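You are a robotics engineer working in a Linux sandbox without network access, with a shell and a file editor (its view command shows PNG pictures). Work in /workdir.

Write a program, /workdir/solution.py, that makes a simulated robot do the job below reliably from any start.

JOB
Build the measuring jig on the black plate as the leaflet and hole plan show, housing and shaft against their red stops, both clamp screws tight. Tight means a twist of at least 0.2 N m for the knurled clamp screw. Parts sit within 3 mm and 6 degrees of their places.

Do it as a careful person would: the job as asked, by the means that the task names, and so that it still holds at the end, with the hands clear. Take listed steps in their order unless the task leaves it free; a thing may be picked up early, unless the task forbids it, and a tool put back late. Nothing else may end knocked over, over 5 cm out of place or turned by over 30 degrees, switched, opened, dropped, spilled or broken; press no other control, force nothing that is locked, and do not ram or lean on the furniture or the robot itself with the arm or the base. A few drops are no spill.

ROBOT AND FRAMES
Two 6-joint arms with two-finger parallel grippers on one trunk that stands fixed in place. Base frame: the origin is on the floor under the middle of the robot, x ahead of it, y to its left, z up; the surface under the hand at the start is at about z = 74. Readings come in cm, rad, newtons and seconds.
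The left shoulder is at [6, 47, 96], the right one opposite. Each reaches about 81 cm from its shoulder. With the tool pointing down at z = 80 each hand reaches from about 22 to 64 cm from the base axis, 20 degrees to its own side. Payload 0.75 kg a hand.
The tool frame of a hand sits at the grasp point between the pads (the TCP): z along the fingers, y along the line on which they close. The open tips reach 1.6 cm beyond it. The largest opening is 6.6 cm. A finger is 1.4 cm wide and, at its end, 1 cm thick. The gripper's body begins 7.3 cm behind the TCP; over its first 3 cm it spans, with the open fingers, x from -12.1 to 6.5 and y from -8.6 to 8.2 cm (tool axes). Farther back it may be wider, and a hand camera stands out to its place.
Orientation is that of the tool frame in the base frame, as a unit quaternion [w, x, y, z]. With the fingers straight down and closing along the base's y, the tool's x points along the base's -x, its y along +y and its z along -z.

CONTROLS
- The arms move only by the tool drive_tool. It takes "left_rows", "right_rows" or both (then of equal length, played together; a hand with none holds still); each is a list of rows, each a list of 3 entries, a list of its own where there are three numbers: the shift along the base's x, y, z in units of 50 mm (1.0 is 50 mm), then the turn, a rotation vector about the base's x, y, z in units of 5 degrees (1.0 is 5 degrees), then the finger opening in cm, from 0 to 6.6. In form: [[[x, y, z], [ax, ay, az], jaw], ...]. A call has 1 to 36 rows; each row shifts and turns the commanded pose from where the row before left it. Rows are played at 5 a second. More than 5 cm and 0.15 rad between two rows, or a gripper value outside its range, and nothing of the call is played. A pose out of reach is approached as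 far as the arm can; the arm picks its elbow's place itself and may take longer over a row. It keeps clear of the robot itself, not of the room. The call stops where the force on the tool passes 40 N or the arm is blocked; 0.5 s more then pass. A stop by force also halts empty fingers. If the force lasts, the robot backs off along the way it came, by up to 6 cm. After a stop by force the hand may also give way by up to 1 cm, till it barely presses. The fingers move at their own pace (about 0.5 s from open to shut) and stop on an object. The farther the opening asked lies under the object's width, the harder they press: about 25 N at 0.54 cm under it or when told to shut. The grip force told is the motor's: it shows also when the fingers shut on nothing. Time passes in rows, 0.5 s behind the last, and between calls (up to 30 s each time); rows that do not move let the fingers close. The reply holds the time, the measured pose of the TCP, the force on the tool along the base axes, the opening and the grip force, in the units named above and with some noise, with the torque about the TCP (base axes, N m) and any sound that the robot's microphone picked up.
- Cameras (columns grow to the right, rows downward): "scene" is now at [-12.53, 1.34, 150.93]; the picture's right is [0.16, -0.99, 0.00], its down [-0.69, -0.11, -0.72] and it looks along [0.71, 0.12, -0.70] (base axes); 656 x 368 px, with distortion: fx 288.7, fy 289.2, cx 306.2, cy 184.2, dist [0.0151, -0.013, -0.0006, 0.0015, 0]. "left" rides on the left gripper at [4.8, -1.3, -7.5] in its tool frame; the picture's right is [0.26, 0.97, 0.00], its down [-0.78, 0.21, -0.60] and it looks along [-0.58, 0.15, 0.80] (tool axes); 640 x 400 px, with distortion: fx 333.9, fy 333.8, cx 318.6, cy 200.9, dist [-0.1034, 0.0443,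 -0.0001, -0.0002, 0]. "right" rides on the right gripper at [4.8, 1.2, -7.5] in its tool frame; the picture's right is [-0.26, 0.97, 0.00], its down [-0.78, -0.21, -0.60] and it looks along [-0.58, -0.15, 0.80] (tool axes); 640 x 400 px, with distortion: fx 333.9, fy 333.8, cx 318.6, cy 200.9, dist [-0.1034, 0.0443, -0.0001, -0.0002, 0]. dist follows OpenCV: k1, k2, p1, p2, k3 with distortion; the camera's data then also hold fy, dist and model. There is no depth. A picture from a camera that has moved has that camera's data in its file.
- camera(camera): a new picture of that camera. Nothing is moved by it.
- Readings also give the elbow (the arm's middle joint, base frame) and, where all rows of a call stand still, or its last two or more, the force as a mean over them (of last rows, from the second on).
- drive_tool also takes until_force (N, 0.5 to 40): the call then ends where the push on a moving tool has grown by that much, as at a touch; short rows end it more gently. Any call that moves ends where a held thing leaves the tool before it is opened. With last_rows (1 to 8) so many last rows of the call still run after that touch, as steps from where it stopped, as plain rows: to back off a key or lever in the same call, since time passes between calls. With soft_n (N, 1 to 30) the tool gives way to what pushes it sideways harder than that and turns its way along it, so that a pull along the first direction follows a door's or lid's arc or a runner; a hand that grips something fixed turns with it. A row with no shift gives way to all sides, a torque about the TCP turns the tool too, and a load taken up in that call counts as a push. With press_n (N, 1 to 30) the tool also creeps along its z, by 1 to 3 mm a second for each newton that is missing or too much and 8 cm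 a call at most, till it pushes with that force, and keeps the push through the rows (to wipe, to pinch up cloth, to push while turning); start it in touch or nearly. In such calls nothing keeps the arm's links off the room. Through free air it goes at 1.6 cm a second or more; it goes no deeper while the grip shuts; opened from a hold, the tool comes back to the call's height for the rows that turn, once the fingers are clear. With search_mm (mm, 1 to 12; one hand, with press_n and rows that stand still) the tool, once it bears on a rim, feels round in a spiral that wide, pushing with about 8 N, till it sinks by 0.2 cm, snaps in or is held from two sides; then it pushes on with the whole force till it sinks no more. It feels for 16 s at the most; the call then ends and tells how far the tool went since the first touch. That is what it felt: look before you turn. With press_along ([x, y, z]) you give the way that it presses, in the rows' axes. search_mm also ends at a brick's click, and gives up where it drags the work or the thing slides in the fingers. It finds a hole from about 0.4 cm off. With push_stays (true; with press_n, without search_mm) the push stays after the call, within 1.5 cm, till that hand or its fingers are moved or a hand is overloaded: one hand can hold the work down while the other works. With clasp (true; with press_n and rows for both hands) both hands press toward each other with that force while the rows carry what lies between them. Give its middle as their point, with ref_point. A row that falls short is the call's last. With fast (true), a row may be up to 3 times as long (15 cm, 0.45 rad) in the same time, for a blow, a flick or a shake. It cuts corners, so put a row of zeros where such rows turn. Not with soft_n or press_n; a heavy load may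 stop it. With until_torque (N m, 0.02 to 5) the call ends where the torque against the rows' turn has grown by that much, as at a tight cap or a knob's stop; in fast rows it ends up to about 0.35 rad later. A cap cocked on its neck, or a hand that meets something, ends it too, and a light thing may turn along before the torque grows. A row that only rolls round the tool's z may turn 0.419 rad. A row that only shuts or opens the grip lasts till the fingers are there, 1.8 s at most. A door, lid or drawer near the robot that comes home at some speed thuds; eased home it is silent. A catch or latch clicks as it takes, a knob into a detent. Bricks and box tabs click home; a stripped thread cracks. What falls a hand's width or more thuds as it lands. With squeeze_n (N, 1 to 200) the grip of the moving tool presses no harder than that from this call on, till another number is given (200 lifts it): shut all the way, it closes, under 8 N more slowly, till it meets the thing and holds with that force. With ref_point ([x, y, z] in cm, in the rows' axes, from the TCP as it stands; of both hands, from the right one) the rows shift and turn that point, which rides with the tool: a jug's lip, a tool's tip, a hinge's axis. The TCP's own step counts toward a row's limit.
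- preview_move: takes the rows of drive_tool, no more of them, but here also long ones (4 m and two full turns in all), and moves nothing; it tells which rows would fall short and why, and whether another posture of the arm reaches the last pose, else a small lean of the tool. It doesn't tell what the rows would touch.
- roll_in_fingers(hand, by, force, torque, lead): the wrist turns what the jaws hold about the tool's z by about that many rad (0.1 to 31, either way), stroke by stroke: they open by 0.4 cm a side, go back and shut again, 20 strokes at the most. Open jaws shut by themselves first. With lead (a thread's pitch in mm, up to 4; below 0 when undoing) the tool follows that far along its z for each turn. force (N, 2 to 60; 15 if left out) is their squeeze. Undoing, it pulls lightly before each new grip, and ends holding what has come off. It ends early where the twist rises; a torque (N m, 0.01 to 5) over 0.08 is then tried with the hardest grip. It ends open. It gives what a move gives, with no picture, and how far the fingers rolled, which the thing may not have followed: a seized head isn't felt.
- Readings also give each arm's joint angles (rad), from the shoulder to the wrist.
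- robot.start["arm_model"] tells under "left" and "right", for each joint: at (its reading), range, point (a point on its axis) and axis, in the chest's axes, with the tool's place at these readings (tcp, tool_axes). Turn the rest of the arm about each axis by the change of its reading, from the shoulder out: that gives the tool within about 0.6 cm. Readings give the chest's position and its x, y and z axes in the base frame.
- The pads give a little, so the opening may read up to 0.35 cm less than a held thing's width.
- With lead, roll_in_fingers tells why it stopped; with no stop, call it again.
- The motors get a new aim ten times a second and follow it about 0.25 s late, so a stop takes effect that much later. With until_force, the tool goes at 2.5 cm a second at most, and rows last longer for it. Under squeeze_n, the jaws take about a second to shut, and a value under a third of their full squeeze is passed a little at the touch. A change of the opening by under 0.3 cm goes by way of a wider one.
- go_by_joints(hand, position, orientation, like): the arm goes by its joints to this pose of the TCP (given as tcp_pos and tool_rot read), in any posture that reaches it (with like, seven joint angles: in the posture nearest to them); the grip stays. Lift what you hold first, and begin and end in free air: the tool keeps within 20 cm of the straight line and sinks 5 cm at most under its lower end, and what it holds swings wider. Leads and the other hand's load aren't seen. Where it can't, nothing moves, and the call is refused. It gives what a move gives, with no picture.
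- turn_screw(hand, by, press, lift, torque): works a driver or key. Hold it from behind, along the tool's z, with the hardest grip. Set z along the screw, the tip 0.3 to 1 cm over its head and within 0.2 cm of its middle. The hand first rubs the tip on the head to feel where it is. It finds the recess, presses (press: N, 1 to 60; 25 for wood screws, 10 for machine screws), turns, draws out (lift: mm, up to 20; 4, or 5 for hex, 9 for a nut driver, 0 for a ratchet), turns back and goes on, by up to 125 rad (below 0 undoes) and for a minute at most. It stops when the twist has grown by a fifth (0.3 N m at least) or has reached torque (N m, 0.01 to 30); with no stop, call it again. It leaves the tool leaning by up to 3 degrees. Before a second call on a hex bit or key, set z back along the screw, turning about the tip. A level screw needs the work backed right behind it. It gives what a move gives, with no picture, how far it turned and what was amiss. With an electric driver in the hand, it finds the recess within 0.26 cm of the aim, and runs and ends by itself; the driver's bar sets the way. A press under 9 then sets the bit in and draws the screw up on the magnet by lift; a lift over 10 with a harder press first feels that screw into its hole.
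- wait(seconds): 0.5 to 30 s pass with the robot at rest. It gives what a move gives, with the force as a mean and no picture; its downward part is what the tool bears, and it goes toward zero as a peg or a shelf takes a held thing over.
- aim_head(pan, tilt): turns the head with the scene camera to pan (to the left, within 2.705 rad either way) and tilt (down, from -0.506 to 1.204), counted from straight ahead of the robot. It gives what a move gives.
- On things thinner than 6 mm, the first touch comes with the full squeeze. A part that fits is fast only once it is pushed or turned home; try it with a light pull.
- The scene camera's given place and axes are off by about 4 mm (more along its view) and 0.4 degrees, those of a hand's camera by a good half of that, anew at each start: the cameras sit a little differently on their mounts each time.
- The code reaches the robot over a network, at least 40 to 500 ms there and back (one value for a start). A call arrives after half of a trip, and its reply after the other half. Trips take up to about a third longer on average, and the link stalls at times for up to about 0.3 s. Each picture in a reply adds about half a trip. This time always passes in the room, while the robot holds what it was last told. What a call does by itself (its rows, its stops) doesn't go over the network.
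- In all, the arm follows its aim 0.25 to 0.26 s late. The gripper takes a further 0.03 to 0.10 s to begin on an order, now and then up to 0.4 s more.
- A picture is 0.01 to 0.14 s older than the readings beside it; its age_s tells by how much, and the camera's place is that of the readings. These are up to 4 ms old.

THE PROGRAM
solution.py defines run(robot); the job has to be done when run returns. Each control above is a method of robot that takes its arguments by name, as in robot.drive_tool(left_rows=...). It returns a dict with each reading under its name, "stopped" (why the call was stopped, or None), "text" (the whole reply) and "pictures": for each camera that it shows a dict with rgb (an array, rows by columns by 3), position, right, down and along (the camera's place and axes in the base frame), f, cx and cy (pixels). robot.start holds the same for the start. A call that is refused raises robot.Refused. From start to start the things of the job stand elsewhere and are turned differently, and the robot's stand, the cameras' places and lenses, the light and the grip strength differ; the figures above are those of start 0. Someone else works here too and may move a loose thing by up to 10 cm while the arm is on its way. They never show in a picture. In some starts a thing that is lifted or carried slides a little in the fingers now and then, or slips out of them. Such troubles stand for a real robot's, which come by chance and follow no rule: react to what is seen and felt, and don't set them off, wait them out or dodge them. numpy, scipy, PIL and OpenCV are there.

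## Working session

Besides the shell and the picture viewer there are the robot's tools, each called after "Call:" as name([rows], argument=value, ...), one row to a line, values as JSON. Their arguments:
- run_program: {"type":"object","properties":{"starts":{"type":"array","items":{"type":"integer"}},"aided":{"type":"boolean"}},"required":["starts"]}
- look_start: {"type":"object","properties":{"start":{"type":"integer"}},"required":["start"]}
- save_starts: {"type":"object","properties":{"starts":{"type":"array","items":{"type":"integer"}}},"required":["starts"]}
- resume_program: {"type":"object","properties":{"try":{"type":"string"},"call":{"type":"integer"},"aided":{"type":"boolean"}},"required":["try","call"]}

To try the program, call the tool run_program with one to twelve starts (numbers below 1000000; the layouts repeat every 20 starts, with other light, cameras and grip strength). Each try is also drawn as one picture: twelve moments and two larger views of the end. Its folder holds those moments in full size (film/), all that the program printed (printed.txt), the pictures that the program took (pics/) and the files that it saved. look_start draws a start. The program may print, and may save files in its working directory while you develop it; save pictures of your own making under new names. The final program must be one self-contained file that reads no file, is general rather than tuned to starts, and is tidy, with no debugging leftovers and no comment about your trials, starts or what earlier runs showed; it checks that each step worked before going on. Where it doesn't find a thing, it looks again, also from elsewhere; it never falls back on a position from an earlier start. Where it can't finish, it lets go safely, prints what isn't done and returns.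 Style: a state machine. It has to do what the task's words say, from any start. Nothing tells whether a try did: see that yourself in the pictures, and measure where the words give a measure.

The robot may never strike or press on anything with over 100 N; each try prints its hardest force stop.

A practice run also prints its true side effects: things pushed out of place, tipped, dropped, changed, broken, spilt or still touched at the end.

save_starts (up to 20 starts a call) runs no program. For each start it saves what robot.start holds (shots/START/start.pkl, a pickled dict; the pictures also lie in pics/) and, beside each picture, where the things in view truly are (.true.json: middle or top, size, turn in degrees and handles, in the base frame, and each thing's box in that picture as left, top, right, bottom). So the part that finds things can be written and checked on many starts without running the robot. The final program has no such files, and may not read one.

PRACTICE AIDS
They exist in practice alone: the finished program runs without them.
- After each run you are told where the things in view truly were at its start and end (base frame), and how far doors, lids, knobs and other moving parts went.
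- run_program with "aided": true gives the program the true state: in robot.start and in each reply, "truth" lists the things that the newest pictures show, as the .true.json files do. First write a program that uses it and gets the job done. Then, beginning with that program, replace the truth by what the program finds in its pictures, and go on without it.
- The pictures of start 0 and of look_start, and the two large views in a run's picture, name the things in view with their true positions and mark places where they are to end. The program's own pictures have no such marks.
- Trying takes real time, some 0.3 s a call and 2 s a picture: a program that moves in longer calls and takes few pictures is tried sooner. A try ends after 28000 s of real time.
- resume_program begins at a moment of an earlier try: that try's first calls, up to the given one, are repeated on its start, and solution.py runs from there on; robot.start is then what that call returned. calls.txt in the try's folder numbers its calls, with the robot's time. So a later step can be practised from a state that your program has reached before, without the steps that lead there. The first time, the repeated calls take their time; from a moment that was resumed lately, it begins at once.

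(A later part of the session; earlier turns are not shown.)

Call:
run_program(starts=[41,42,43,44,45,46,47,50,51,52,53,54], aided=false)

```text
start 41: the program ran to its end; ended at 3009 s after 1804 calls; force stops 1, the hardest at 40 N; side effects: none; picture: runs/023_start41/film.png
truly, at the start (base frame, cm): blue rest post middle [60.6, 19.9, 75.6], turned 148.0 degrees; blue rest post middle [59.5, 26.8, 75.6], turned -171.0 degrees; blue rest post middle [31.5, 16.8, 75.6], turned -78.0 degrees; red stop pin middle [37.6, 35.0, 77.7], turned -90.0 degrees; red stop pin middle [43.2, 29.6, 77.7], turned -82.0 degrees; red stop pin middle [48.8, 40.4, 77.7], turned -74.0 degrees; red stop pin middle [54.4, 35.0, 77.7], turned -66.0 degrees; green heel post middle [28.6, 23.7, 76.5], turned -26.0 degrees; green heel post middle [34.8, 49.9, 76.5], turned 123.0 degrees; steel vee block middle [32.1, 13.0, 76.1], turned 17.0 degrees; steel vee block middle [58.4, 2.5, 75.4], turned -145.0 degrees; white reference ball middle [31.8, 39.7, 77.3], turned -37.0 degrees; aluminium bearing housing middle [33.8, -19.3, 75.4], turned -73.0 degrees; brass shaft middle [38.0, -34.5, 75.2], turned 119.0 degrees; yellow clamp strap middle [32.6, 5.9, 74.5], turned 140.0 degrees; yellow clamp strap middle [59.1, 7.9, 74.5], turned -117.0 degrees
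truly, at the end (base frame, cm): red stop pin middle [52.1, 11.0, 77.6], turned 123.0 degrees; red stop pin middle [52.0, 5.0, 77.6], turned 104.0 degrees; red stop pin middle [46.0, 14.0, 77.6], turned -102.0 degrees; green heel post middle [40.0, 8.0, 77.3], turned -28.0 degrees; green heel post middle [49.0, -1.0, 77.3], turned -167.0 degrees; steel vee block middle [43.0, -7.0, 76.9], turned -90.0 degrees; steel vee block middle [49.0, -7.0, 76.9], turned 90.0 degrees; white reference ball middle [40.0, 17.0, 78.1], turned -133.0 degrees; aluminium bearing housing middle [48.1, 8.0, 79.4], turned -91.0 degrees; brass shaft middle [46.5, -7.0, 79.0], turned -90.0 degrees; yellow clamp strap middle [49.0, 2.0, 79.7], turned -90.0 degrees; yellow clamp strap middle [43.0, 8.1, 79.7], turned -179.0 degrees; knurled clamp screw middle [43.0, 8.0, 78.8], turned -119.0 degrees; knurled clamp screw middle [49.0, 2.0, 78.8], turned -17.0 degrees
Setback: the fingers have no proper hold of the vee block
Setback: the left arm was stopped: stopped in row 7 (left hand): the arm was blocked; the commanded pose is now the measured one
Setback: the left arm was stopped: stopped in row 6 (left hand): the force on the tool passed its limit at 40 N (the readings are from after the stop); the commanded pose is now the measured one
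The strap has to be put right.
The jig is built.

start 42: the program ran to its end; ended at 1469 s after 719 calls; force stops 1, the hardest at 47 N; side effects: none; picture: runs/023_start42/film.png
truly, at the start (base frame, cm): blue rest post middle [57.8, 41.9, 75.6], turned -165.0 degrees; blue rest post middle [53.9, 34.2, 75.3], turned -13.0 degrees; blue rest post middle [39.5, 4.8, 75.6], turned -10.0 degrees; red stop pin middle [47.6, 25.0, 77.7], turned -90.0 degrees; red stop pin middle [53.2, 19.6, 77.7], turned -82.0 degrees; red stop pin middle [58.8, 30.4, 77.7], turned -74.0 degrees; red stop pin middle [64.4, 25.0, 77.7], turned -66.0 degrees; green heel post middle [63.2, 37.2, 76.5], turned -120.0 degrees; green heel post middle [43.3, 9.7, 76.5], turned -175.0 degrees; steel vee block middle [42.4, 25.7, 76.1], turned -40.0 degrees; steel vee block middle [66.9, 13.3, 74.7], turned 17.0 degrees; white reference ball middle [49.8, 40.5, 77.3], turned -137.0 degrees; aluminium bearing housing middle [45.6, -29.1, 75.4], turned 22.0 degrees; brass shaft middle [51.0, -51.0, 75.2], turned -97.0 degrees; yellow clamp strap middle [72.4, -47.0, 74.5], turned 103.0 degrees; yellow clamp strap middle [41.5, -16.8, 74.5], turned -41.0 degrees
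truly, at the end (base frame, cm): blue rest post middle [56.0, -2.0, 76.4], turned 174.0 degrees; blue rest post middle [59.0, -5.0, 76.4], turned -55.0 degrees; blue rest post middle [59.0, 1.0, 76.4], turned -81.0 degrees; red stop pin middle [47.6, 25.0, 77.7], turned -90.0 degrees; red stop pin middle [62.0, 1.0, 77.6], turned -43.0 degrees; red stop pin middle [58.8, 30.4, 77.7], turned -74.0 degrees; red stop pin middle [62.0, -5.0, 77.6], turned -78.0 degrees; green heel post middle [63.2, 37.2, 76.5], turned -120.0 degrees; green heel post middle [43.3, 9.7, 76.5], turned -175.0 degrees; steel vee block middle [42.4, 25.7, 76.1], turned -40.0 degrees; steel vee block middle [46.4, 46.7, 74.7], turned -67.0 degrees; white reference ball middle [49.8, 40.5, 77.3], turned -137.0 degrees; aluminium bearing housing middle [45.6, -29.1, 75.4], turned 22.0 degrees; brass shaft middle [51.0, -51.0, 75.2], turned -97.0 degrees; yellow clamp strap middle [68.6, -48.9, 74.5], turned 128.0 degrees; yellow clamp strap middle [41.5, -16.8, 74.5], turned -41.0 degrees
Setback: the rest post is not where it was
Setback: the rest post does not go in at B5
Setback: the right arm was stopped: stopped in row 6 (right hand): the force on the tool passed its limit at 47 N (the readings are from after the stop); the commanded pose is now the measured one
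Setback: there is no room to put the stop pin down
Setback: there is no room to put the stop pin down
Setback: there is no room to put the stop pin down
Setback: there is no room to put the stop pin down
Setback: there is no room to put the stop pin down
Setback: there is no room to put the stop pin down
Setback: there is no room to put the stop pin down
Setback: there is no room to put the stop pin down
Setback: there is no room to put the stop pin down
Not done: stop pin at A5; stop pin at A9; stop pin at C2; heel post at B7; heel post at E4; reference ball at E1; vee block at B9; vee block at D9; shaft at the vees; housing at the rests; strap at B6; strap at D4; clamp screw at B6; clamp screw at D4

start 43: the program ran to its end; ended at 2304 s after 1458 calls; force stops 0; side effects: none; picture: runs/023_start43/film.png
truly, at the start (base frame, cm): blue rest post middle [40.8, 19.2, 74.9], turned -68.0 degrees; blue rest post middle [61.4, 22.9, 75.6], turned 103.0 degrees; blue rest post middle [43.5, 17.7, 75.6], turned 47.0 degrees; red stop pin middle [32.6, 30.0, 77.7], turned -90.0 degrees; red stop pin middle [38.2, 24.6, 77.7], turned -82.0 degrees; red stop pin middle [43.8, 35.4, 77.7], turned -74.0 degrees; red stop pin middle [49.4, 30.0, 77.7], turned -66.0 degrees; green heel post middle [26.7, 10.1, 76.5], turned -14.0 degrees; green heel post middle [56.2, 43.7, 76.5], turned -92.0 degrees; steel vee block middle [53.3, 15.3, 76.1], turned -57.0 degrees; steel vee block middle [56.7, 8.9, 76.1], turned -43.0 degrees; white reference ball middle [24.2, 4.6, 77.3], turned 76.0 degrees; aluminium bearing housing middle [36.5, -25.2, 75.4], turned -87.0 degrees; brass shaft middle [37.2, -42.7, 75.3], turned -164.0 degrees; yellow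 clamp strap middle [25.0, -17.8, 74.5], turned -77.0 degrees; yellow clamp strap middle [60.7, -3.5, 74.5], turned -62.0 degrees
truly, at the end (base frame, cm): blue rest post middle [41.0, 3.0, 76.4], turned 47.0 degrees; red stop pin middle [41.0, 9.0, 77.6], turned -112.0 degrees; red stop pin middle [47.0, 0.0, 77.6], turned 148.0 degrees; red stop pin middle [47.0, -12.0, 77.6], turned 87.0 degrees; red stop pin middle [47.1, 6.0, 77.6], turned 130.0 degrees; green heel post middle [44.0, -6.0, 77.3], turned 37.0 degrees; green heel post middle [35.0, 3.0, 77.3], turned -130.0 degrees; steel vee block middle [44.0, -12.0, 76.9], turned 90.0 degrees; steel vee block middle [38.0, -12.0, 76.9], turned -90.0 degrees; white reference ball middle [35.0, 12.0, 78.1], turned 26.0 degrees; aluminium bearing housing middle [43.2, 3.0, 79.4], turned -90.0 degrees; brass shaft middle [41.4, -12.0, 79.0], turned 90.0 degrees; yellow clamp strap middle [43.9, -3.0, 79.7], turned -89.0 degrees; yellow clamp strap middle [38.0, 3.0, 79.7], turned 180.0 degrees; knurled clamp screw middle [44.0, -3.0, 78.8], turned 12.0 degrees; knurled clamp screw middle [38.0, 3.0, 78.8], turned -103.0 degrees
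Setback: the strap is not where it was
Setback: the left arm was stopped: stopped in row 2 (left hand): the held thing left the tool; the commanded pose is now the measured one
The jig is built.

start 44: the program ran to its end; ended at 2410 s after 1432 calls; force stops 0; side effects: none; picture: runs/023_start44/film.png
truly, at the start (base frame, cm): blue rest post middle [24.6, 6.2, 75.6], turned -41.0 degrees; blue rest post middle [27.6, 50.9, 75.6], turned -138.0 degrees; blue rest post middle [21.5, 10.0, 75.6], turned 177.0 degrees; red stop pin middle [32.6, 40.0, 77.7], turned -90.0 degrees; red stop pin middle [38.2, 34.6, 77.7], turned -82.0 degrees; red stop pin middle [43.8, 45.4, 77.7], turned -74.0 degrees; red stop pin middle [49.4, 40.0, 77.7], turned -66.0 degrees; green heel post middle [35.9, 30.1, 76.5], turned 107.0 degrees; green heel post middle [64.9, 49.6, 76.5], turned 155.0 degrees; steel vee block middle [41.4, 26.7, 76.1], turned 145.0 degrees; steel vee block middle [53.9, 27.5, 76.1], turned 44.0 degrees; white reference ball middle [56.3, 36.4, 77.3], turned 109.0 degrees; aluminium bearing housing middle [33.1, -16.9, 75.4], turned -94.0 degrees; brass shaft middle [43.7, -33.6, 75.2], turned 38.0 degrees; yellow clamp strap middle [54.5, 1.3, 74.5], turned -50.0 degrees; yellow clamp strap middle [51.4, -30.6, 74.5], turned -87.0 degrees
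truly, at the end (base frame, cm): blue rest post middle [44.0, 10.0, 76.4], turned -3.0 degrees; blue rest post middle [41.0, 13.0, 76.4], turned 163.0 degrees; red stop pin middle [47.0, -2.0, 77.6], turned 77.0 degrees; red stop pin middle [41.0, 19.1, 77.6], turned -79.0 degrees; red stop pin middle [47.0, 16.0, 77.6], turned 55.0 degrees; red stop pin middle [47.0, 10.0, 77.6], turned -159.0 degrees; green heel post middle [44.0, 4.0, 77.3], turned -58.0 degrees; green heel post middle [35.0, 13.0, 77.3], turned 145.0 degrees; steel vee block middle [44.0, -2.0, 76.9], turned -90.0 degrees; steel vee block middle [38.0, -2.0, 76.9], turned 90.0 degrees; white reference ball middle [35.0, 22.0, 78.1], turned 94.0 degrees; aluminium bearing housing middle [43.1, 13.2, 79.4], turned -90.0 degrees; brass shaft middle [41.5, -2.0, 79.0], turned 90.0 degrees; yellow clamp strap middle [38.0, 13.0, 79.7], turned 179.0 degrees; yellow clamp strap middle [43.9, 7.0, 79.7], turned -89.0 degrees; knurled clamp screw middle [44.0, 7.0, 78.8], turned -31.0 degrees
Setback: the strap is not where it was
Setback: the strap at D4 has shifted
The strap has to be put right.
The jig is built.

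start 45: the program ran to its end; ended at 2488 s after 1536 calls; force stops 0; side effects: none; picture: runs/023_start45/film.png
truly, at the start (base frame, cm): blue rest post middle [28.2, 18.5, 74.9], turned -104.0 degrees; blue rest post middle [57.7, 49.2, 75.6], turned 118.0 degrees; blue rest post middle [52.6, 27.9, 75.6], turned 179.0 degrees; red stop pin middle [32.6, 40.0, 77.7], turned -90.0 degrees; red stop pin middle [38.2, 34.6, 77.7], turned -82.0 degrees; red stop pin middle [43.8, 45.4, 77.7], turned -74.0 degrees; red stop pin middle [49.4, 40.0, 77.7], turned -66.0 degrees; green heel post middle [24.9, 23.3, 74.8], turned 49.0 degrees; green heel post middle [54.7, 6.9, 76.5], turned -75.0 degrees; steel vee block middle [34.7, 51.3, 76.1], turned 66.0 degrees; steel vee block middle [23.5, 31.6, 76.1], turned 84.0 degrees; white reference ball middle [46.9, 49.4, 77.3], turned 98.0 degrees; aluminium bearing housing middle [38.2, -16.6, 75.4], turned 12.0 degrees; brass shaft middle [46.3, -34.4, 75.2], turned 163.0 degrees; yellow clamp strap middle [27.0, -33.6, 74.5], turned -12.0 degrees; yellow clamp strap middle [26.7, 5.2, 74.5], turned 18.0 degrees
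truly, at the end (base frame, cm): blue rest post middle [41.0, 13.0, 76.4], turned -102.0 degrees; red stop pin middle [41.0, 19.0, 77.6], turned -158.0 degrees; red stop pin middle [47.0, -2.0, 77.6], turned 21.0 degrees; red stop pin middle [47.0, 16.0, 77.6], turned 160.0 degrees; red stop pin middle [47.0, 10.0, 77.6], turned 8.0 degrees; green heel post middle [35.0, 13.0, 77.3], turned 28.0 degrees; green heel post middle [44.0, 4.0, 77.3], turned -102.0 degrees; steel vee block middle [44.0, -2.0, 76.9], turned -90.0 degrees; steel vee block middle [38.0, -2.0, 76.9], turned -90.0 degrees; white reference ball middle [35.0, 22.0, 78.1], turned 88.0 degrees; aluminium bearing housing middle [43.1, 13.0, 79.4], turned -90.0 degrees; brass shaft middle [41.4, -2.0, 79.0], turned -90.0 degrees; yellow clamp strap middle [38.0, 13.0, 79.7], turned -180.0 degrees; yellow clamp strap middle [44.0, 7.0, 79.7], turned -90.0 degrees; knurled clamp screw middle [38.0, 13.0, 78.8], turned -14.0 degrees; knurled clamp screw middle [44.0, 7.0, 78.8], turned -54.0 degrees
Setback: the rest post is not where it was
The jig is built.

start 46: the program ran to its end; ended at 2689 s after 1698 calls; force stops 0; side effects: none; picture: runs/023_start46/film.png
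truly, at the start (base frame, cm): blue rest post middle [36.7, 11.0, 75.6], turned 32.0 degrees; blue rest post middle [39.2, 18.8, 75.6], turned -16.0 degrees; blue rest post middle [39.7, 41.5, 75.6], turned -60.0 degrees; red stop pin middle [42.6, 30.0, 77.7], turned -90.0 degrees; red stop pin middle [48.2, 24.6, 77.7], turned -82.0 degrees; red stop pin middle [53.8, 35.4, 77.7], turned -74.0 degrees; red stop pin middle [59.4, 30.0, 77.7], turned -66.0 degrees; green heel post middle [67.0, 33.5, 76.5], turned 44.0 degrees; green heel post middle [57.0, 12.0, 77.3], turned -119.0 degrees; steel vee block middle [35.0, 19.5, 76.1], turned -167.0 degrees; steel vee block middle [57.0, 43.0, 76.1], turned 126.0 degrees; white reference ball middle [54.4, 19.3, 74.9], turned 112.0 degrees; aluminium bearing housing middle [38.4, -26.3, 75.4], turned 143.0 degrees; brass shaft middle [50.3, -36.2, 75.5], turned -9.0 degrees; yellow clamp strap middle [57.9, -48.7, 74.5], turned 71.0 degrees; yellow clamp strap middle [64.8, -7.0, 74.5], turned 138.0 degrees
truly, at the end (base frame, cm): blue rest post middle [54.0, 6.0, 76.4], turned -101.0 degrees; red stop pin middle [57.0, 6.0, 77.6], turned 119.0 degrees; red stop pin middle [57.0, -12.0, 77.6], turned 164.0 degrees; red stop pin middle [57.0, 0.0, 77.6], turned 158.0 degrees; red stop pin middle [51.0, 9.0, 77.6], turned -131.0 degrees; green heel post middle [54.0, -6.0, 77.3], turned -32.0 degrees; green heel post middle [45.0, 3.0, 77.3], turned -62.0 degrees; steel vee block middle [54.0, -12.0, 76.9], turned -90.0 degrees; steel vee block middle [48.0, -12.0, 76.9], turned 90.0 degrees; white reference ball middle [45.0, 12.0, 78.1], turned -125.0 degrees; aluminium bearing housing middle [53.1, 3.0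, 79.4], turned -90.0 degrees; brass shaft middle [51.4, -12.0, 79.0], turned 90.0 degrees; yellow clamp strap middle [48.0, 3.0, 79.7], turned 179.0 degrees; yellow clamp strap middle [54.0, -3.0, 79.7], turned -90.0 degrees; knurled clamp screw middle [48.0, 3.0, 78.8], turned -55.0 degrees; knurled clamp screw middle [54.0, -3.0, 78.8], turned -49.0 degrees
Setback: the strap has shifted
Setback: the fingers do not get to the strap
Setback: the housing is not well seated at the rests
Setback: the right arm was stopped: stopped in row 9 (right hand): the held thing left the tool; the commanded pose is now the measured one
The jig is built.

start 47: the program ran to its end; ended at 2313 s after 1514 calls; force stops 0; side effects: none; picture: runs/023_start47/film.png
truly, at the start (base frame, cm): blue rest post middle [53.6, 25.6, 74.9], turned 175.0 degrees; blue rest post middle [61.2, 12.2, 75.6], turned 6.0 degrees; blue rest post middle [29.1, 33.7, 75.6], turned 55.0 degrees; red stop pin middle [37.6, 35.0, 77.7], turned -90.0 degrees; red stop pin middle [43.2, 29.6, 77.7], turned -82.0 degrees; red stop pin middle [48.8, 40.4, 77.7], turned -74.0 degrees; red stop pin middle [54.4, 35.0, 77.7], turned -66.0 degrees; green heel post middle [29.5, 40.2, 76.5], turned -117.0 degrees; green heel post middle [29.2, 23.1, 76.5], turned -158.0 degrees; steel vee block middle [64.6, 20.7, 76.1], turned -63.0 degrees; steel vee block middle [59.9, 38.9, 74.7], turned -83.0 degrees; white reference ball middle [60.7, 2.1, 77.3], turned -71.0 degrees; aluminium bearing housing middle [33.9, -30.2, 75.4], turned -80.0 degrees; brass shaft middle [42.2, -45.1, 75.2], turned 172.0 degrees; yellow clamp strap middle [34.2, -15.2, 74.5], turned 46.0 degrees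; yellow clamp strap middle [63.5, -7.0, 74.5], turned 56.0 degrees
truly, at the end (base frame, cm): blue rest post middle [46.0, 8.0, 76.4], turned -1.0 degrees; red stop pin middle [46.0, 14.1, 77.6], turned -119.0 degrees; red stop pin middle [52.0, -7.0, 77.6], turned 99.0 degrees; red stop pin middle [52.0, 5.0, 77.6], turned 103.0 degrees; red stop pin middle [52.0, 11.0, 77.6], turned 125.0 degrees; green heel post middle [40.0, 8.0, 77.3], turned 178.0 degrees; green heel post middle [49.0, -1.0, 77.3], turned -32.0 degrees; steel vee block middle [49.0, -7.0, 76.9], turned -90.0 degrees; steel vee block middle [43.0, -7.0, 76.9], turned -90.0 degrees; white reference ball middle [40.0, 17.0, 78.1], turned -178.0 degrees; aluminium bearing housing middle [48.1, 8.1, 79.4], turned -90.0 degrees; brass shaft middle [46.4, -7.0, 79.0], turned -90.0 degrees; yellow clamp strap middle [48.9, 2.0, 79.7], turned -88.0 degrees; yellow clamp strap middle [43.0, 8.1, 79.7], turned -180.0 degrees; knurled clamp screw middle [49.0, 2.0, 78.8], turned -55.0 degrees; knurled clamp screw middle [43.0, 8.0, 78.8], turned -95.0 degrees
Setback: the shaft is not where it was
The jig is built.

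start 50: the program ran to its end; ended at 3369 s after 2085 calls; force stops 0; side effects: none; picture: runs/023_start50/film.png
truly, at the start (base frame, cm): blue rest post middle [39.3, 2.9, 75.6], turned 46.0 degrees; blue rest post middle [43.2, 3.5, 75.6], turned 103.0 degrees; blue rest post middle [38.4, 16.9, 75.6], turned -147.0 degrees; red stop pin middle [47.6, 30.0, 77.7], turned -90.0 degrees; red stop pin middle [53.2, 24.6, 77.7], turned -82.0 degrees; red stop pin middle [58.8, 35.4, 77.7], turned -74.0 degrees; red stop pin middle [64.4, 30.0, 77.7], turned -66.0 degrees; green heel post middle [46.6, -6.3, 76.5], turned -159.0 degrees; green heel post middle [41.8, 12.2, 76.5], turned -101.0 degrees; steel vee block middle [68.7, 12.4, 76.1], turned -98.0 degrees; steel vee block middle [68.2, 28.5, 76.1], turned 33.0 degrees; white reference ball middle [52.4, 20.0, 74.9], turned -89.0 degrees; aluminium bearing housing middle [45.5, -29.9, 75.4], turned 43.0 degrees; brass shaft middle [63.1, -50.5, 75.2], turned -74.0 degrees; yellow clamp strap middle [42.3, -12.5, 74.5], turned 88.0 degrees; yellow clamp strap middle [43.8, -43.7, 74.5], turned 40.0 degrees
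truly, at the end (base frame, cm): blue rest post middle [56.0, 3.0, 76.4], turned 77.0 degrees; red stop pin middle [62.0, 6.0, 77.6], turned 137.0 degrees; red stop pin middle [62.0, 0.0, 77.6], turned 157.0 degrees; red stop pin middle [56.0, 9.1, 77.6], turned 177.0 degrees; red stop pin middle [62.1, -12.0, 77.6], turned -59.0 degrees; green heel post middle [59.0, -6.0, 77.3], turned -78.0 degrees; green heel post middle [50.0, 3.0, 77.3], turned 146.0 degrees; steel vee block middle [53.0, -12.0, 76.9], turned -90.0 degrees; steel vee block middle [59.0, -12.0, 76.9], turned -90.0 degrees; white reference ball middle [50.0, 12.0, 78.1], turned 62.0 degrees; aluminium bearing housing middle [58.1, 3.1, 79.4], turned -91.0 degrees; brass shaft middle [56.5, -12.0, 79.0], turned -90.0 degrees; yellow clamp strap middle [53.0, 3.0, 79.7], turned 179.0 degrees; yellow clamp strap middle [58.9, -3.0, 79.7], turned -90.0 degrees; knurled clamp screw middle [53.0, 3.0, 78.8], turned -110.0 degrees; knurled clamp screw middle [59.0, -3.0, 78.8], turned -90.0 degrees
Setback: the shaft is not well seated at the vees
Setback: the strap is not well seated at B6
The jig is built.

start 51: the program ran to its end; ended at 1981 s after 1257 calls; force stops 0; side effects: none; picture: runs/023_start51/film.png
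truly, at the start (base frame, cm): blue rest post middle [54.4, 36.3, 75.6], turned -65.0 degrees; blue rest post middle [58.9, 45.2, 75.6], turned 167.0 degrees; blue rest post middle [24.4, 58.3, 75.6], turned -69.0 degrees; red stop pin middle [32.6, 50.0, 77.7], turned -90.0 degrees; red stop pin middle [38.2, 44.6, 77.7], turned -82.0 degrees; red stop pin middle [43.8, 55.4, 77.7], turned -74.0 degrees; red stop pin middle [49.4, 50.0, 77.7], turned -66.0 degrees; green heel post middle [50.1, 29.9, 76.5], turned 31.0 degrees; green heel post middle [29.1, 20.9, 76.5], turned -7.0 degrees; steel vee block middle [28.9, 53.1, 76.1], turned -59.0 degrees; steel vee block middle [56.3, 23.7, 76.1], turned 79.0 degrees; white reference ball middle [24.1, 30.3, 77.3], turned 69.0 degrees; aluminium bearing housing middle [32.5, -11.4, 75.4], turned -2.0 degrees; brass shaft middle [51.1, -24.9, 75.2], turned -81.0 degrees; yellow clamp strap middle [25.3, -0.7, 74.5], turned -71.0 degrees; yellow clamp strap middle [43.9, -3.8, 74.5], turned -20.0 degrees
truly, at the end (base frame, cm): red stop pin middle [41.0, 29.1, 77.6], turned 161.0 degrees; red stop pin middle [47.1, 8.0, 77.6], turned 1.0 degrees; red stop pin middle [47.0, 20.0, 77.6], turned -1.0 degrees; red stop pin middle [47.0, 26.0, 77.6], turned -118.0 degrees; green heel post middle [35.0, 23.0, 77.3], turned 131.0 degrees; green heel post middle [44.0, 14.0, 77.3], turned 141.0 degrees; steel vee block middle [38.0, 8.0, 76.9], turned -90.0 degrees; steel vee block middle [44.0, 8.0, 76.9], turned 90.0 degrees; white reference ball middle [35.0, 32.0, 78.1], turned 22.0 degrees; aluminium bearing housing middle [43.1, 23.1, 79.4], turned -90.0 degrees; brass shaft middle [41.5, 8.0, 79.0], turned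 -90.0 degrees; yellow clamp strap middle [38.0, 23.0, 79.7], turned 180.0 degrees; yellow clamp strap middle [43.9, 17.0, 79.7], turned -89.0 degrees; knurled clamp screw middle [38.0, 23.0, 78.8], turned 24.0 degrees; knurled clamp screw middle [44.0, 17.0, 78.8], turned 1.0 degrees; leaflet middle [72.1, 47.7, 87.3], turned -88.0 degrees
The jig is built.

start 52: the program ran to its end; ended at 2584 s after 1662 calls; force stops 0; side effects: none; picture: runs/023_start52/film.png
truly, at the start (base frame, cm): blue rest post middle [55.7, 24.8, 75.6], turned 150.0 degrees; blue rest post middle [66.8, 15.0, 75.6], turned 59.0 degrees; blue rest post middle [57.6, 10.8, 74.9], turned 94.0 degrees; red stop pin middle [37.6, 35.0, 77.7], turned -90.0 degrees; red stop pin middle [43.2, 29.6, 77.7], turned -82.0 degrees; red stop pin middle [48.8, 40.4, 77.7], turned -74.0 degrees; red stop pin middle [54.4, 35.0, 77.7], turned -66.0 degrees; green heel post middle [32.0, 0.8, 76.5], turned 88.0 degrees; green heel post middle [35.1, 22.1, 76.5], turned 42.0 degrees; steel vee block middle [42.9, 24.0, 74.9], turned 14.0 degrees; steel vee block middle [59.8, 6.5, 76.1], turned 15.0 degrees; white reference ball middle [60.0, 24.7, 77.3], turned 122.0 degrees; aluminium bearing housing middle [33.5, -31.1, 75.4], turned 115.0 degrees; brass shaft middle [45.5, -42.4, 75.2], turned -68.0 degrees; yellow clamp strap middle [58.4, -34.6, 74.5], turned 7.0 degrees; yellow clamp strap middle [64.4, -21.1, 74.5], turned -112.0 degrees
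truly, at the end (base frame, cm): blue rest post middle [46.0, 8.0, 76.4], turned 31.0 degrees; red stop pin middle [52.0, 11.0, 77.6], turned 112.0 degrees; red stop pin middle [52.0, 5.0, 77.6], turned 111.0 degrees; red stop pin middle [52.0, -7.0, 77.6], turned 126.0 degrees; red stop pin middle [46.0, 14.0, 77.6], turned -31.0 degrees; green heel post middle [49.0, -1.0, 77.3], turned 165.0 degrees; green heel post middle [40.0, 8.0, 77.3], turned -103.0 degrees; steel vee block middle [43.0, -7.0, 76.9], turned -90.0 degrees; steel vee block middle [49.0, -7.0, 76.9], turned 90.0 degrees; white reference ball middle [40.0, 17.0, 78.1], turned -104.0 degrees; aluminium bearing housing middle [48.1, 8.0, 79.4], turned -90.0 degrees; brass shaft middle [46.5, -7.0, 79.0], turned 90.0 degrees; yellow clamp strap middle [49.0, 2.0, 79.7], turned -90.0 degrees; yellow clamp strap middle [43.0, 8.0, 79.7], turned 180.0 degrees; knurled clamp screw middle [43.0, 8.0, 78.8], turned -88.0 degrees; knurled clamp screw middle [49.0, 2.0, 78.8], turned 103.0 degrees
Setback: the rest post is not where it was
Setback: the clamp screw has shifted
Setback: the clamp screw has shifted
Setback: the clamp screw is not where it was
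The jig is built.

start 53: the program ran to its end; ended at 2583 s after 1514 calls; force stops 1, the hardest at 40 N; side effects: none; picture: runs/023_start53/film.png
truly, at the start (base frame, cm): blue rest post middle [53.7, 27.7, 75.6], turned -43.0 degrees; blue rest post middle [59.3, 15.5, 75.6], turned -93.0 degrees; blue rest post middle [27.0, 44.6, 75.6], turned -140.0 degrees; red stop pin middle [32.6, 40.0, 77.7], turned -90.0 degrees; red stop pin middle [38.2, 34.6, 77.7], turned -82.0 degrees; red stop pin middle [43.8, 45.4, 77.7], turned -74.0 degrees; red stop pin middle [49.4, 40.0, 77.7], turned -66.0 degrees; green heel post middle [28.4, 16.2, 76.5], turned 45.0 degrees; green heel post middle [61.8, 33.9, 76.5], turned 6.0 degrees; steel vee block middle [24.1, 30.5, 76.1], turned -47.0 degrees; steel vee block middle [29.4, 24.4, 76.1], turned -141.0 degrees; white reference ball middle [29.6, 32.0, 77.3], turned -48.0 degrees; aluminium bearing housing middle [36.6, -16.2, 75.4], turned -159.0 degrees; brass shaft middle [52.3, -27.5, 75.2], turned -164.0 degrees; yellow clamp strap middle [40.3, -37.8, 74.5], turned 121.0 degrees; yellow clamp strap middle [59.2, -7.3, 74.5], turned 101.0 degrees
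truly, at the end (base frame, cm): red stop pin middle [47.0, 10.0, 77.6], turned 71.0 degrees; red stop pin middle [41.0, 19.0, 77.6], turned 137.0 degrees; red stop pin middle [47.0, -2.0, 77.6], turned 50.0 degrees; red stop pin middle [47.0, 16.0, 77.6], turned 175.0 degrees; green heel post middle [35.0, 13.0, 77.3], turned 77.0 degrees; green heel post middle [44.0, 4.0, 77.3], turned -34.0 degrees; steel vee block middle [44.0, -2.0, 76.9], turned 90.0 degrees; steel vee block middle [38.0, -2.0, 76.9], turned 90.0 degrees; white reference ball middle [35.0, 22.0, 78.1], turned -174.0 degrees; aluminium bearing housing middle [43.1, 13.0, 79.4], turned -90.0 degrees; brass shaft middle [41.4, -2.0, 79.0], turned -90.0 degrees; yellow clamp strap middle [43.9, 7.0, 79.7], turned -90.0 degrees; yellow clamp strap middle [38.0, 13.0, 79.7], turned 179.0 degrees; knurled clamp screw middle [38.0, 13.0, 78.8], turned 140.0 degrees; knurled clamp screw middle [44.0, 7.0, 78.8], turned -68.0 degrees
The jig is built.

start 54: the program ran to its end; ended at 2618 s after 1414 calls; force stops 0; side effects: none; picture: runs/023_start54/film.png
truly, at the start (base frame, cm): blue rest post middle [35.6, 19.3, 75.6], turned -36.0 degrees; blue rest post middle [30.6, 33.1, 75.6], turned 168.0 degrees; blue rest post middle [28.9, 25.9, 75.6], turned 6.0 degrees; red stop pin middle [37.6, 35.0, 77.7], turned -90.0 degrees; red stop pin middle [43.2, 29.6, 77.7], turned -82.0 degrees; red stop pin middle [48.8, 40.4, 77.7], turned -74.0 degrees; red stop pin middle [54.4, 35.0, 77.7], turned -66.0 degrees; green heel post middle [47.5, 20.8, 77.1], turned -126.0 degrees; green heel post middle [29.6, 5.3, 76.5], turned 79.0 degrees; steel vee block middle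 [63.1, 35.2, 76.1], turned 82.0 degrees; steel vee block middle [61.4, 25.5, 76.1], turned -21.0 degrees; white reference ball middle [48.1, 53.7, 77.3], turned 124.0 degrees; aluminium bearing housing middle [37.5, -24.3, 75.4], turned 76.0 degrees; brass shaft middle [62.0, -35.7, 75.2], turned 159.0 degrees; yellow clamp strap middle [50.3, -19.8, 74.5], turned -145.0 degrees; yellow clamp strap middle [58.2, 1.1, 74.5], turned -78.0 degrees
truly, at the end (base frame, cm): blue rest post middle [46.0, 8.0, 76.4], turned 14.0 degrees; red stop pin middle [52.0, -7.0, 77.6], turned 78.0 degrees; red stop pin middle [52.1, 5.0, 77.6], turned 138.0 degrees; red stop pin middle [46.0, 14.0, 77.6], turned -69.0 degrees; red stop pin middle [52.0, 11.0, 77.6], turned -80.0 degrees; green heel post middle [40.0, 8.0, 77.3], turned -57.0 degrees; green heel post middle [49.0, -1.0, 77.3], turned 39.0 degrees; steel vee block middle [49.0, -7.0, 76.9], turned -90.0 degrees; steel vee block middle [43.0, -7.0, 76.9], turned -90.0 degrees; white reference ball middle [40.0, 17.0, 78.1], turned 30.0 degrees; aluminium bearing housing middle [48.2, 8.1, 79.4], turned -89.0 degrees; brass shaft middle [46.4, -7.0, 79.0], turned 90.0 degrees; yellow clamp strap middle [43.1, 7.9, 79.7], turned 178.0 degrees; yellow clamp strap middle [48.9, 2.0, 79.7], turned -89.0 degrees; knurled clamp screw middle [49.0, 2.0, 78.8], turned -45.0 degrees; knurled clamp screw middle [44.5, -27.1, 74.9], turned 122.0 degrees
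Setback: the clamp screw is not where it was
Setback: the clamp screw has shifted
Setback: the right arm was stopped: out of reach
Setback: the right arm was stopped: out of reach
Setback: the right arm was stopped: out of reach
Setback: a move would leave the reach of the arm
Setback: a move would leave the reach of the arm
Setback: the right arm was stopped: out of reach
Setback: the right arm was stopped: out of reach
Setback: the right arm was stopped: out of reach
Setback: a move would leave the reach of the arm
Not done: clamp screw at D4
```

```bash
cd /workdir; ls runs/023_start42 | head; ls runs/023_start42/pics | tail -8; wc runs/023_start42/calls.txt; tail -45 runs/023_start42/calls.txt | cut -c1-260
```

```text
calls.txt
film
film.png
pics
printed.txt
solution.py
721_right.json
721_right.png
734_right.json
734_right.png
744_right.json
744_right.png
757_right.json
757_right.png
  719  2876 16359 runs/023_start42/calls.txt
675 1371.1 s drive_tool
676 1371.6 s camera
677 1373.9 s drive_tool
678 1375.3 s drive_tool
679 1376.8 s drive_tool
680 1379.1 s drive_tool
681 1381.4 s drive_tool
682 1383.6 s drive_tool
683 1385.9 s drive_tool
684 1388.1 s drive_tool
685 1389.6 s drive_tool
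686 1390.2 s camera
687 1392.1 s drive_tool
688 1393.5 s drive_tool
689 1395.8 s drive_tool
690 1398.1 s drive_tool
691 1400.3 s drive_tool
692 1402.6 s drive_tool
693 1404.9 s drive_tool
694 1407.3 s drive_tool
695 1408.8 s drive_tool
696 1410.2 s drive_tool
697 1411.7 s drive_tool
698 1413.3 s drive_tool
699 1413.9 s camera
700 1416.1 s drive_tool
701 1417.5 s drive_tool
702 1419.0 s drive_tool
703 1421.3 s drive_tool
704 1423.7 s drive_tool
705 1425.9 s drive_tool
706 1428.3 s drive_tool
707 1430.6 s drive_tool
708 1432.9 s drive_tool
709 1435.1 s drive_tool
710 1436.6 s drive_tool
711 1438.8 s drive_tool
712 1440.9 s drive_tool
713 1443.9 s drive_tool
714 1453.7 s drive_tool
715 1455.6 s drive_tool
716 1457.4 s drive_tool
717 1460.3 s drive_tool
718 1461.7 s go_by_joints
719 1468.7 s drive_tool
```

View /workdir/runs/023_start42/film.png

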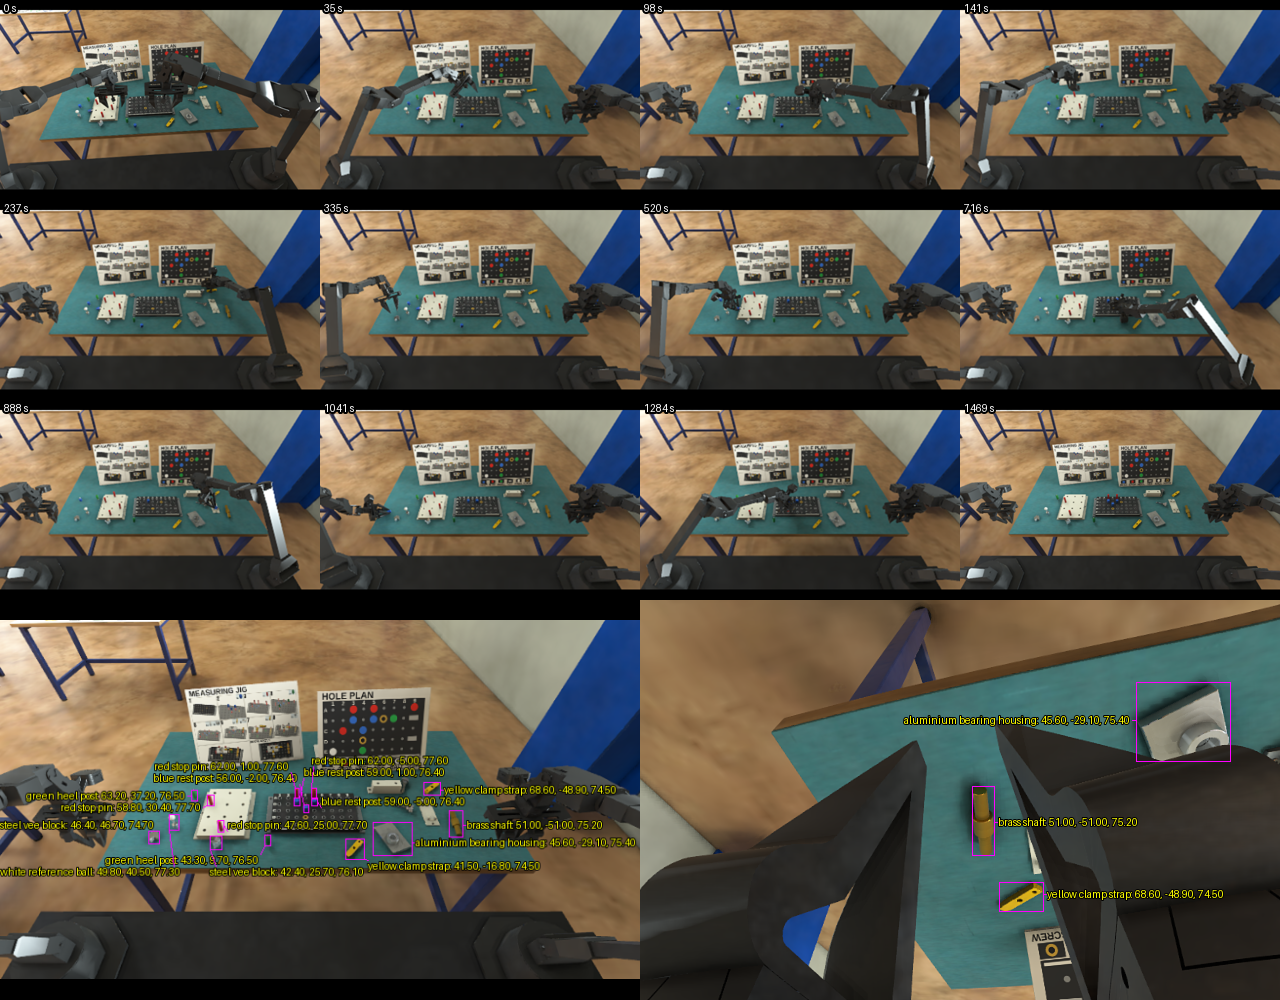

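```bash
cd /workdir && tail -75 runs/023_start54/calls.txt | awk '{printf "%s %s %s; ", $1,$2,$4}'; echo; ls runs/023_start54/pics | sort -n | grep png | tail -22 | tr '\n' ' '; cat runs/023_start54/pics/$(ls runs/023_start54/pics | sort -n | grep json | tail -1)
```

```text
1339 2459.8 drive_tool; 1340 2464.8 drive_tool; 1341 2466.6 drive_tool; 1342 2466.9 camera; 1343 2468.2 go_by_joints; 1344 2470.8 drive_tool; 1345 2471.8 drive_tool; 1346 2472.2 camera; 1347 2473.4 go_by_joints; 1348 2477.7 drive_tool; 1349 2478.7 go_by_joints; 1350 2484.0 drive_tool; 1351 2485.0 drive_tool; 1352 2485.3 camera; 1353 2487.3 go_by_joints; 1354 2492.5 drive_tool; 1355 2493.5 go_by_joints; 1356 2497.6 drive_tool; 1357 2498.7 go_by_joints; 1358 2503.3 drive_tool; 1359 2504.4 drive_tool; 1360 2504.7 camera; 1361 2505.9 go_by_joints; 1362 2508.5 drive_tool; 1363 2509.6 drive_tool; 1364 2509.9 camera; 1365 2511.1 go_by_joints; 1366 2515.4 drive_tool; 1367 2516.4 go_by_joints; 1368 2521.6 drive_tool; 1369 2522.6 drive_tool; 1370 2523.0 camera; 1371 2524.9 go_by_joints; 1372 2530.1 drive_tool; 1373 2531.2 go_by_joints; 1374 2535.2 drive_tool; 1375 2536.3 go_by_joints; 1376 2541.0 drive_tool; 1377 2542.0 drive_tool; 1378 2542.3 camera; 1379 2543.5 go_by_joints; 1380 2546.1 drive_tool; 1381 2547.2 drive_tool; 1382 2547.5 camera; 1383 2548.7 go_by_joints; 1384 2553.0 drive_tool; 1385 2554.0 go_by_joints; 1386 2559.2 drive_tool; 1387 2560.3 drive_tool; 1388 2560.6 camera; 1389 2562.5 go_by_joints; 1390 2567.8 drive_tool; 1391 2568.8 go_by_joints; 1392 2572.8 drive_tool; 1393 2574.0 go_by_joints; 1394 2578.6 drive_tool; 1395 2579.7 drive_tool; 1396 2580.0 camera; 1397 2581.2 go_by_joints; 1398 2583.8 drive_tool; 1399 2584.9 drive_tool; 1400 2585.2 camera; 1401 2586.4 go_by_joints; 1402 2590.7 drive_tool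; 1403 2591.7 go_by_joints; 1404 2596.9 drive_tool; 1405 2598.0 drive_tool; 1406 2598.3 camera; 1407 2600.2 go_by_joints; 1408 2605.5 drive_tool; 1409 2606.5 go_by_joints; 1410 2611.0 drive_tool; 1411 2612.6 drive_tool; 1412 2613.6 go_by_joints; 1413 2617.7 drive_tool; 
1348_left.png 1356_right.png 1360_right.png 1366_left.png 1374_right.png 1378_right.png 1384_left.png 1393_right.png 1398_right.png 1404_left.png 1413_right.png 1417_right.png 1423_left.png 1431_right.png 1435_right.png 1441_left.png 1449_right.png 1453_right.png 1460_left.png 1468_right.png 1472_right.png 1478_left.png {"position": [39.25, 15.94, 95.66], "right": [0.6941, -0.4439, 0.5668], "down": [-0.6221, -0.766, 0.1619], "along": [0.3623, -0.4649, -0.8079], "f": 333.9, "cx": 318.6, "cy": 200.9, "fy": 333.8, "dist": [-0.1034, 0.0443, -0.0001, -0.0002, 0], "model": "radial", "age_s": 0.04}
```

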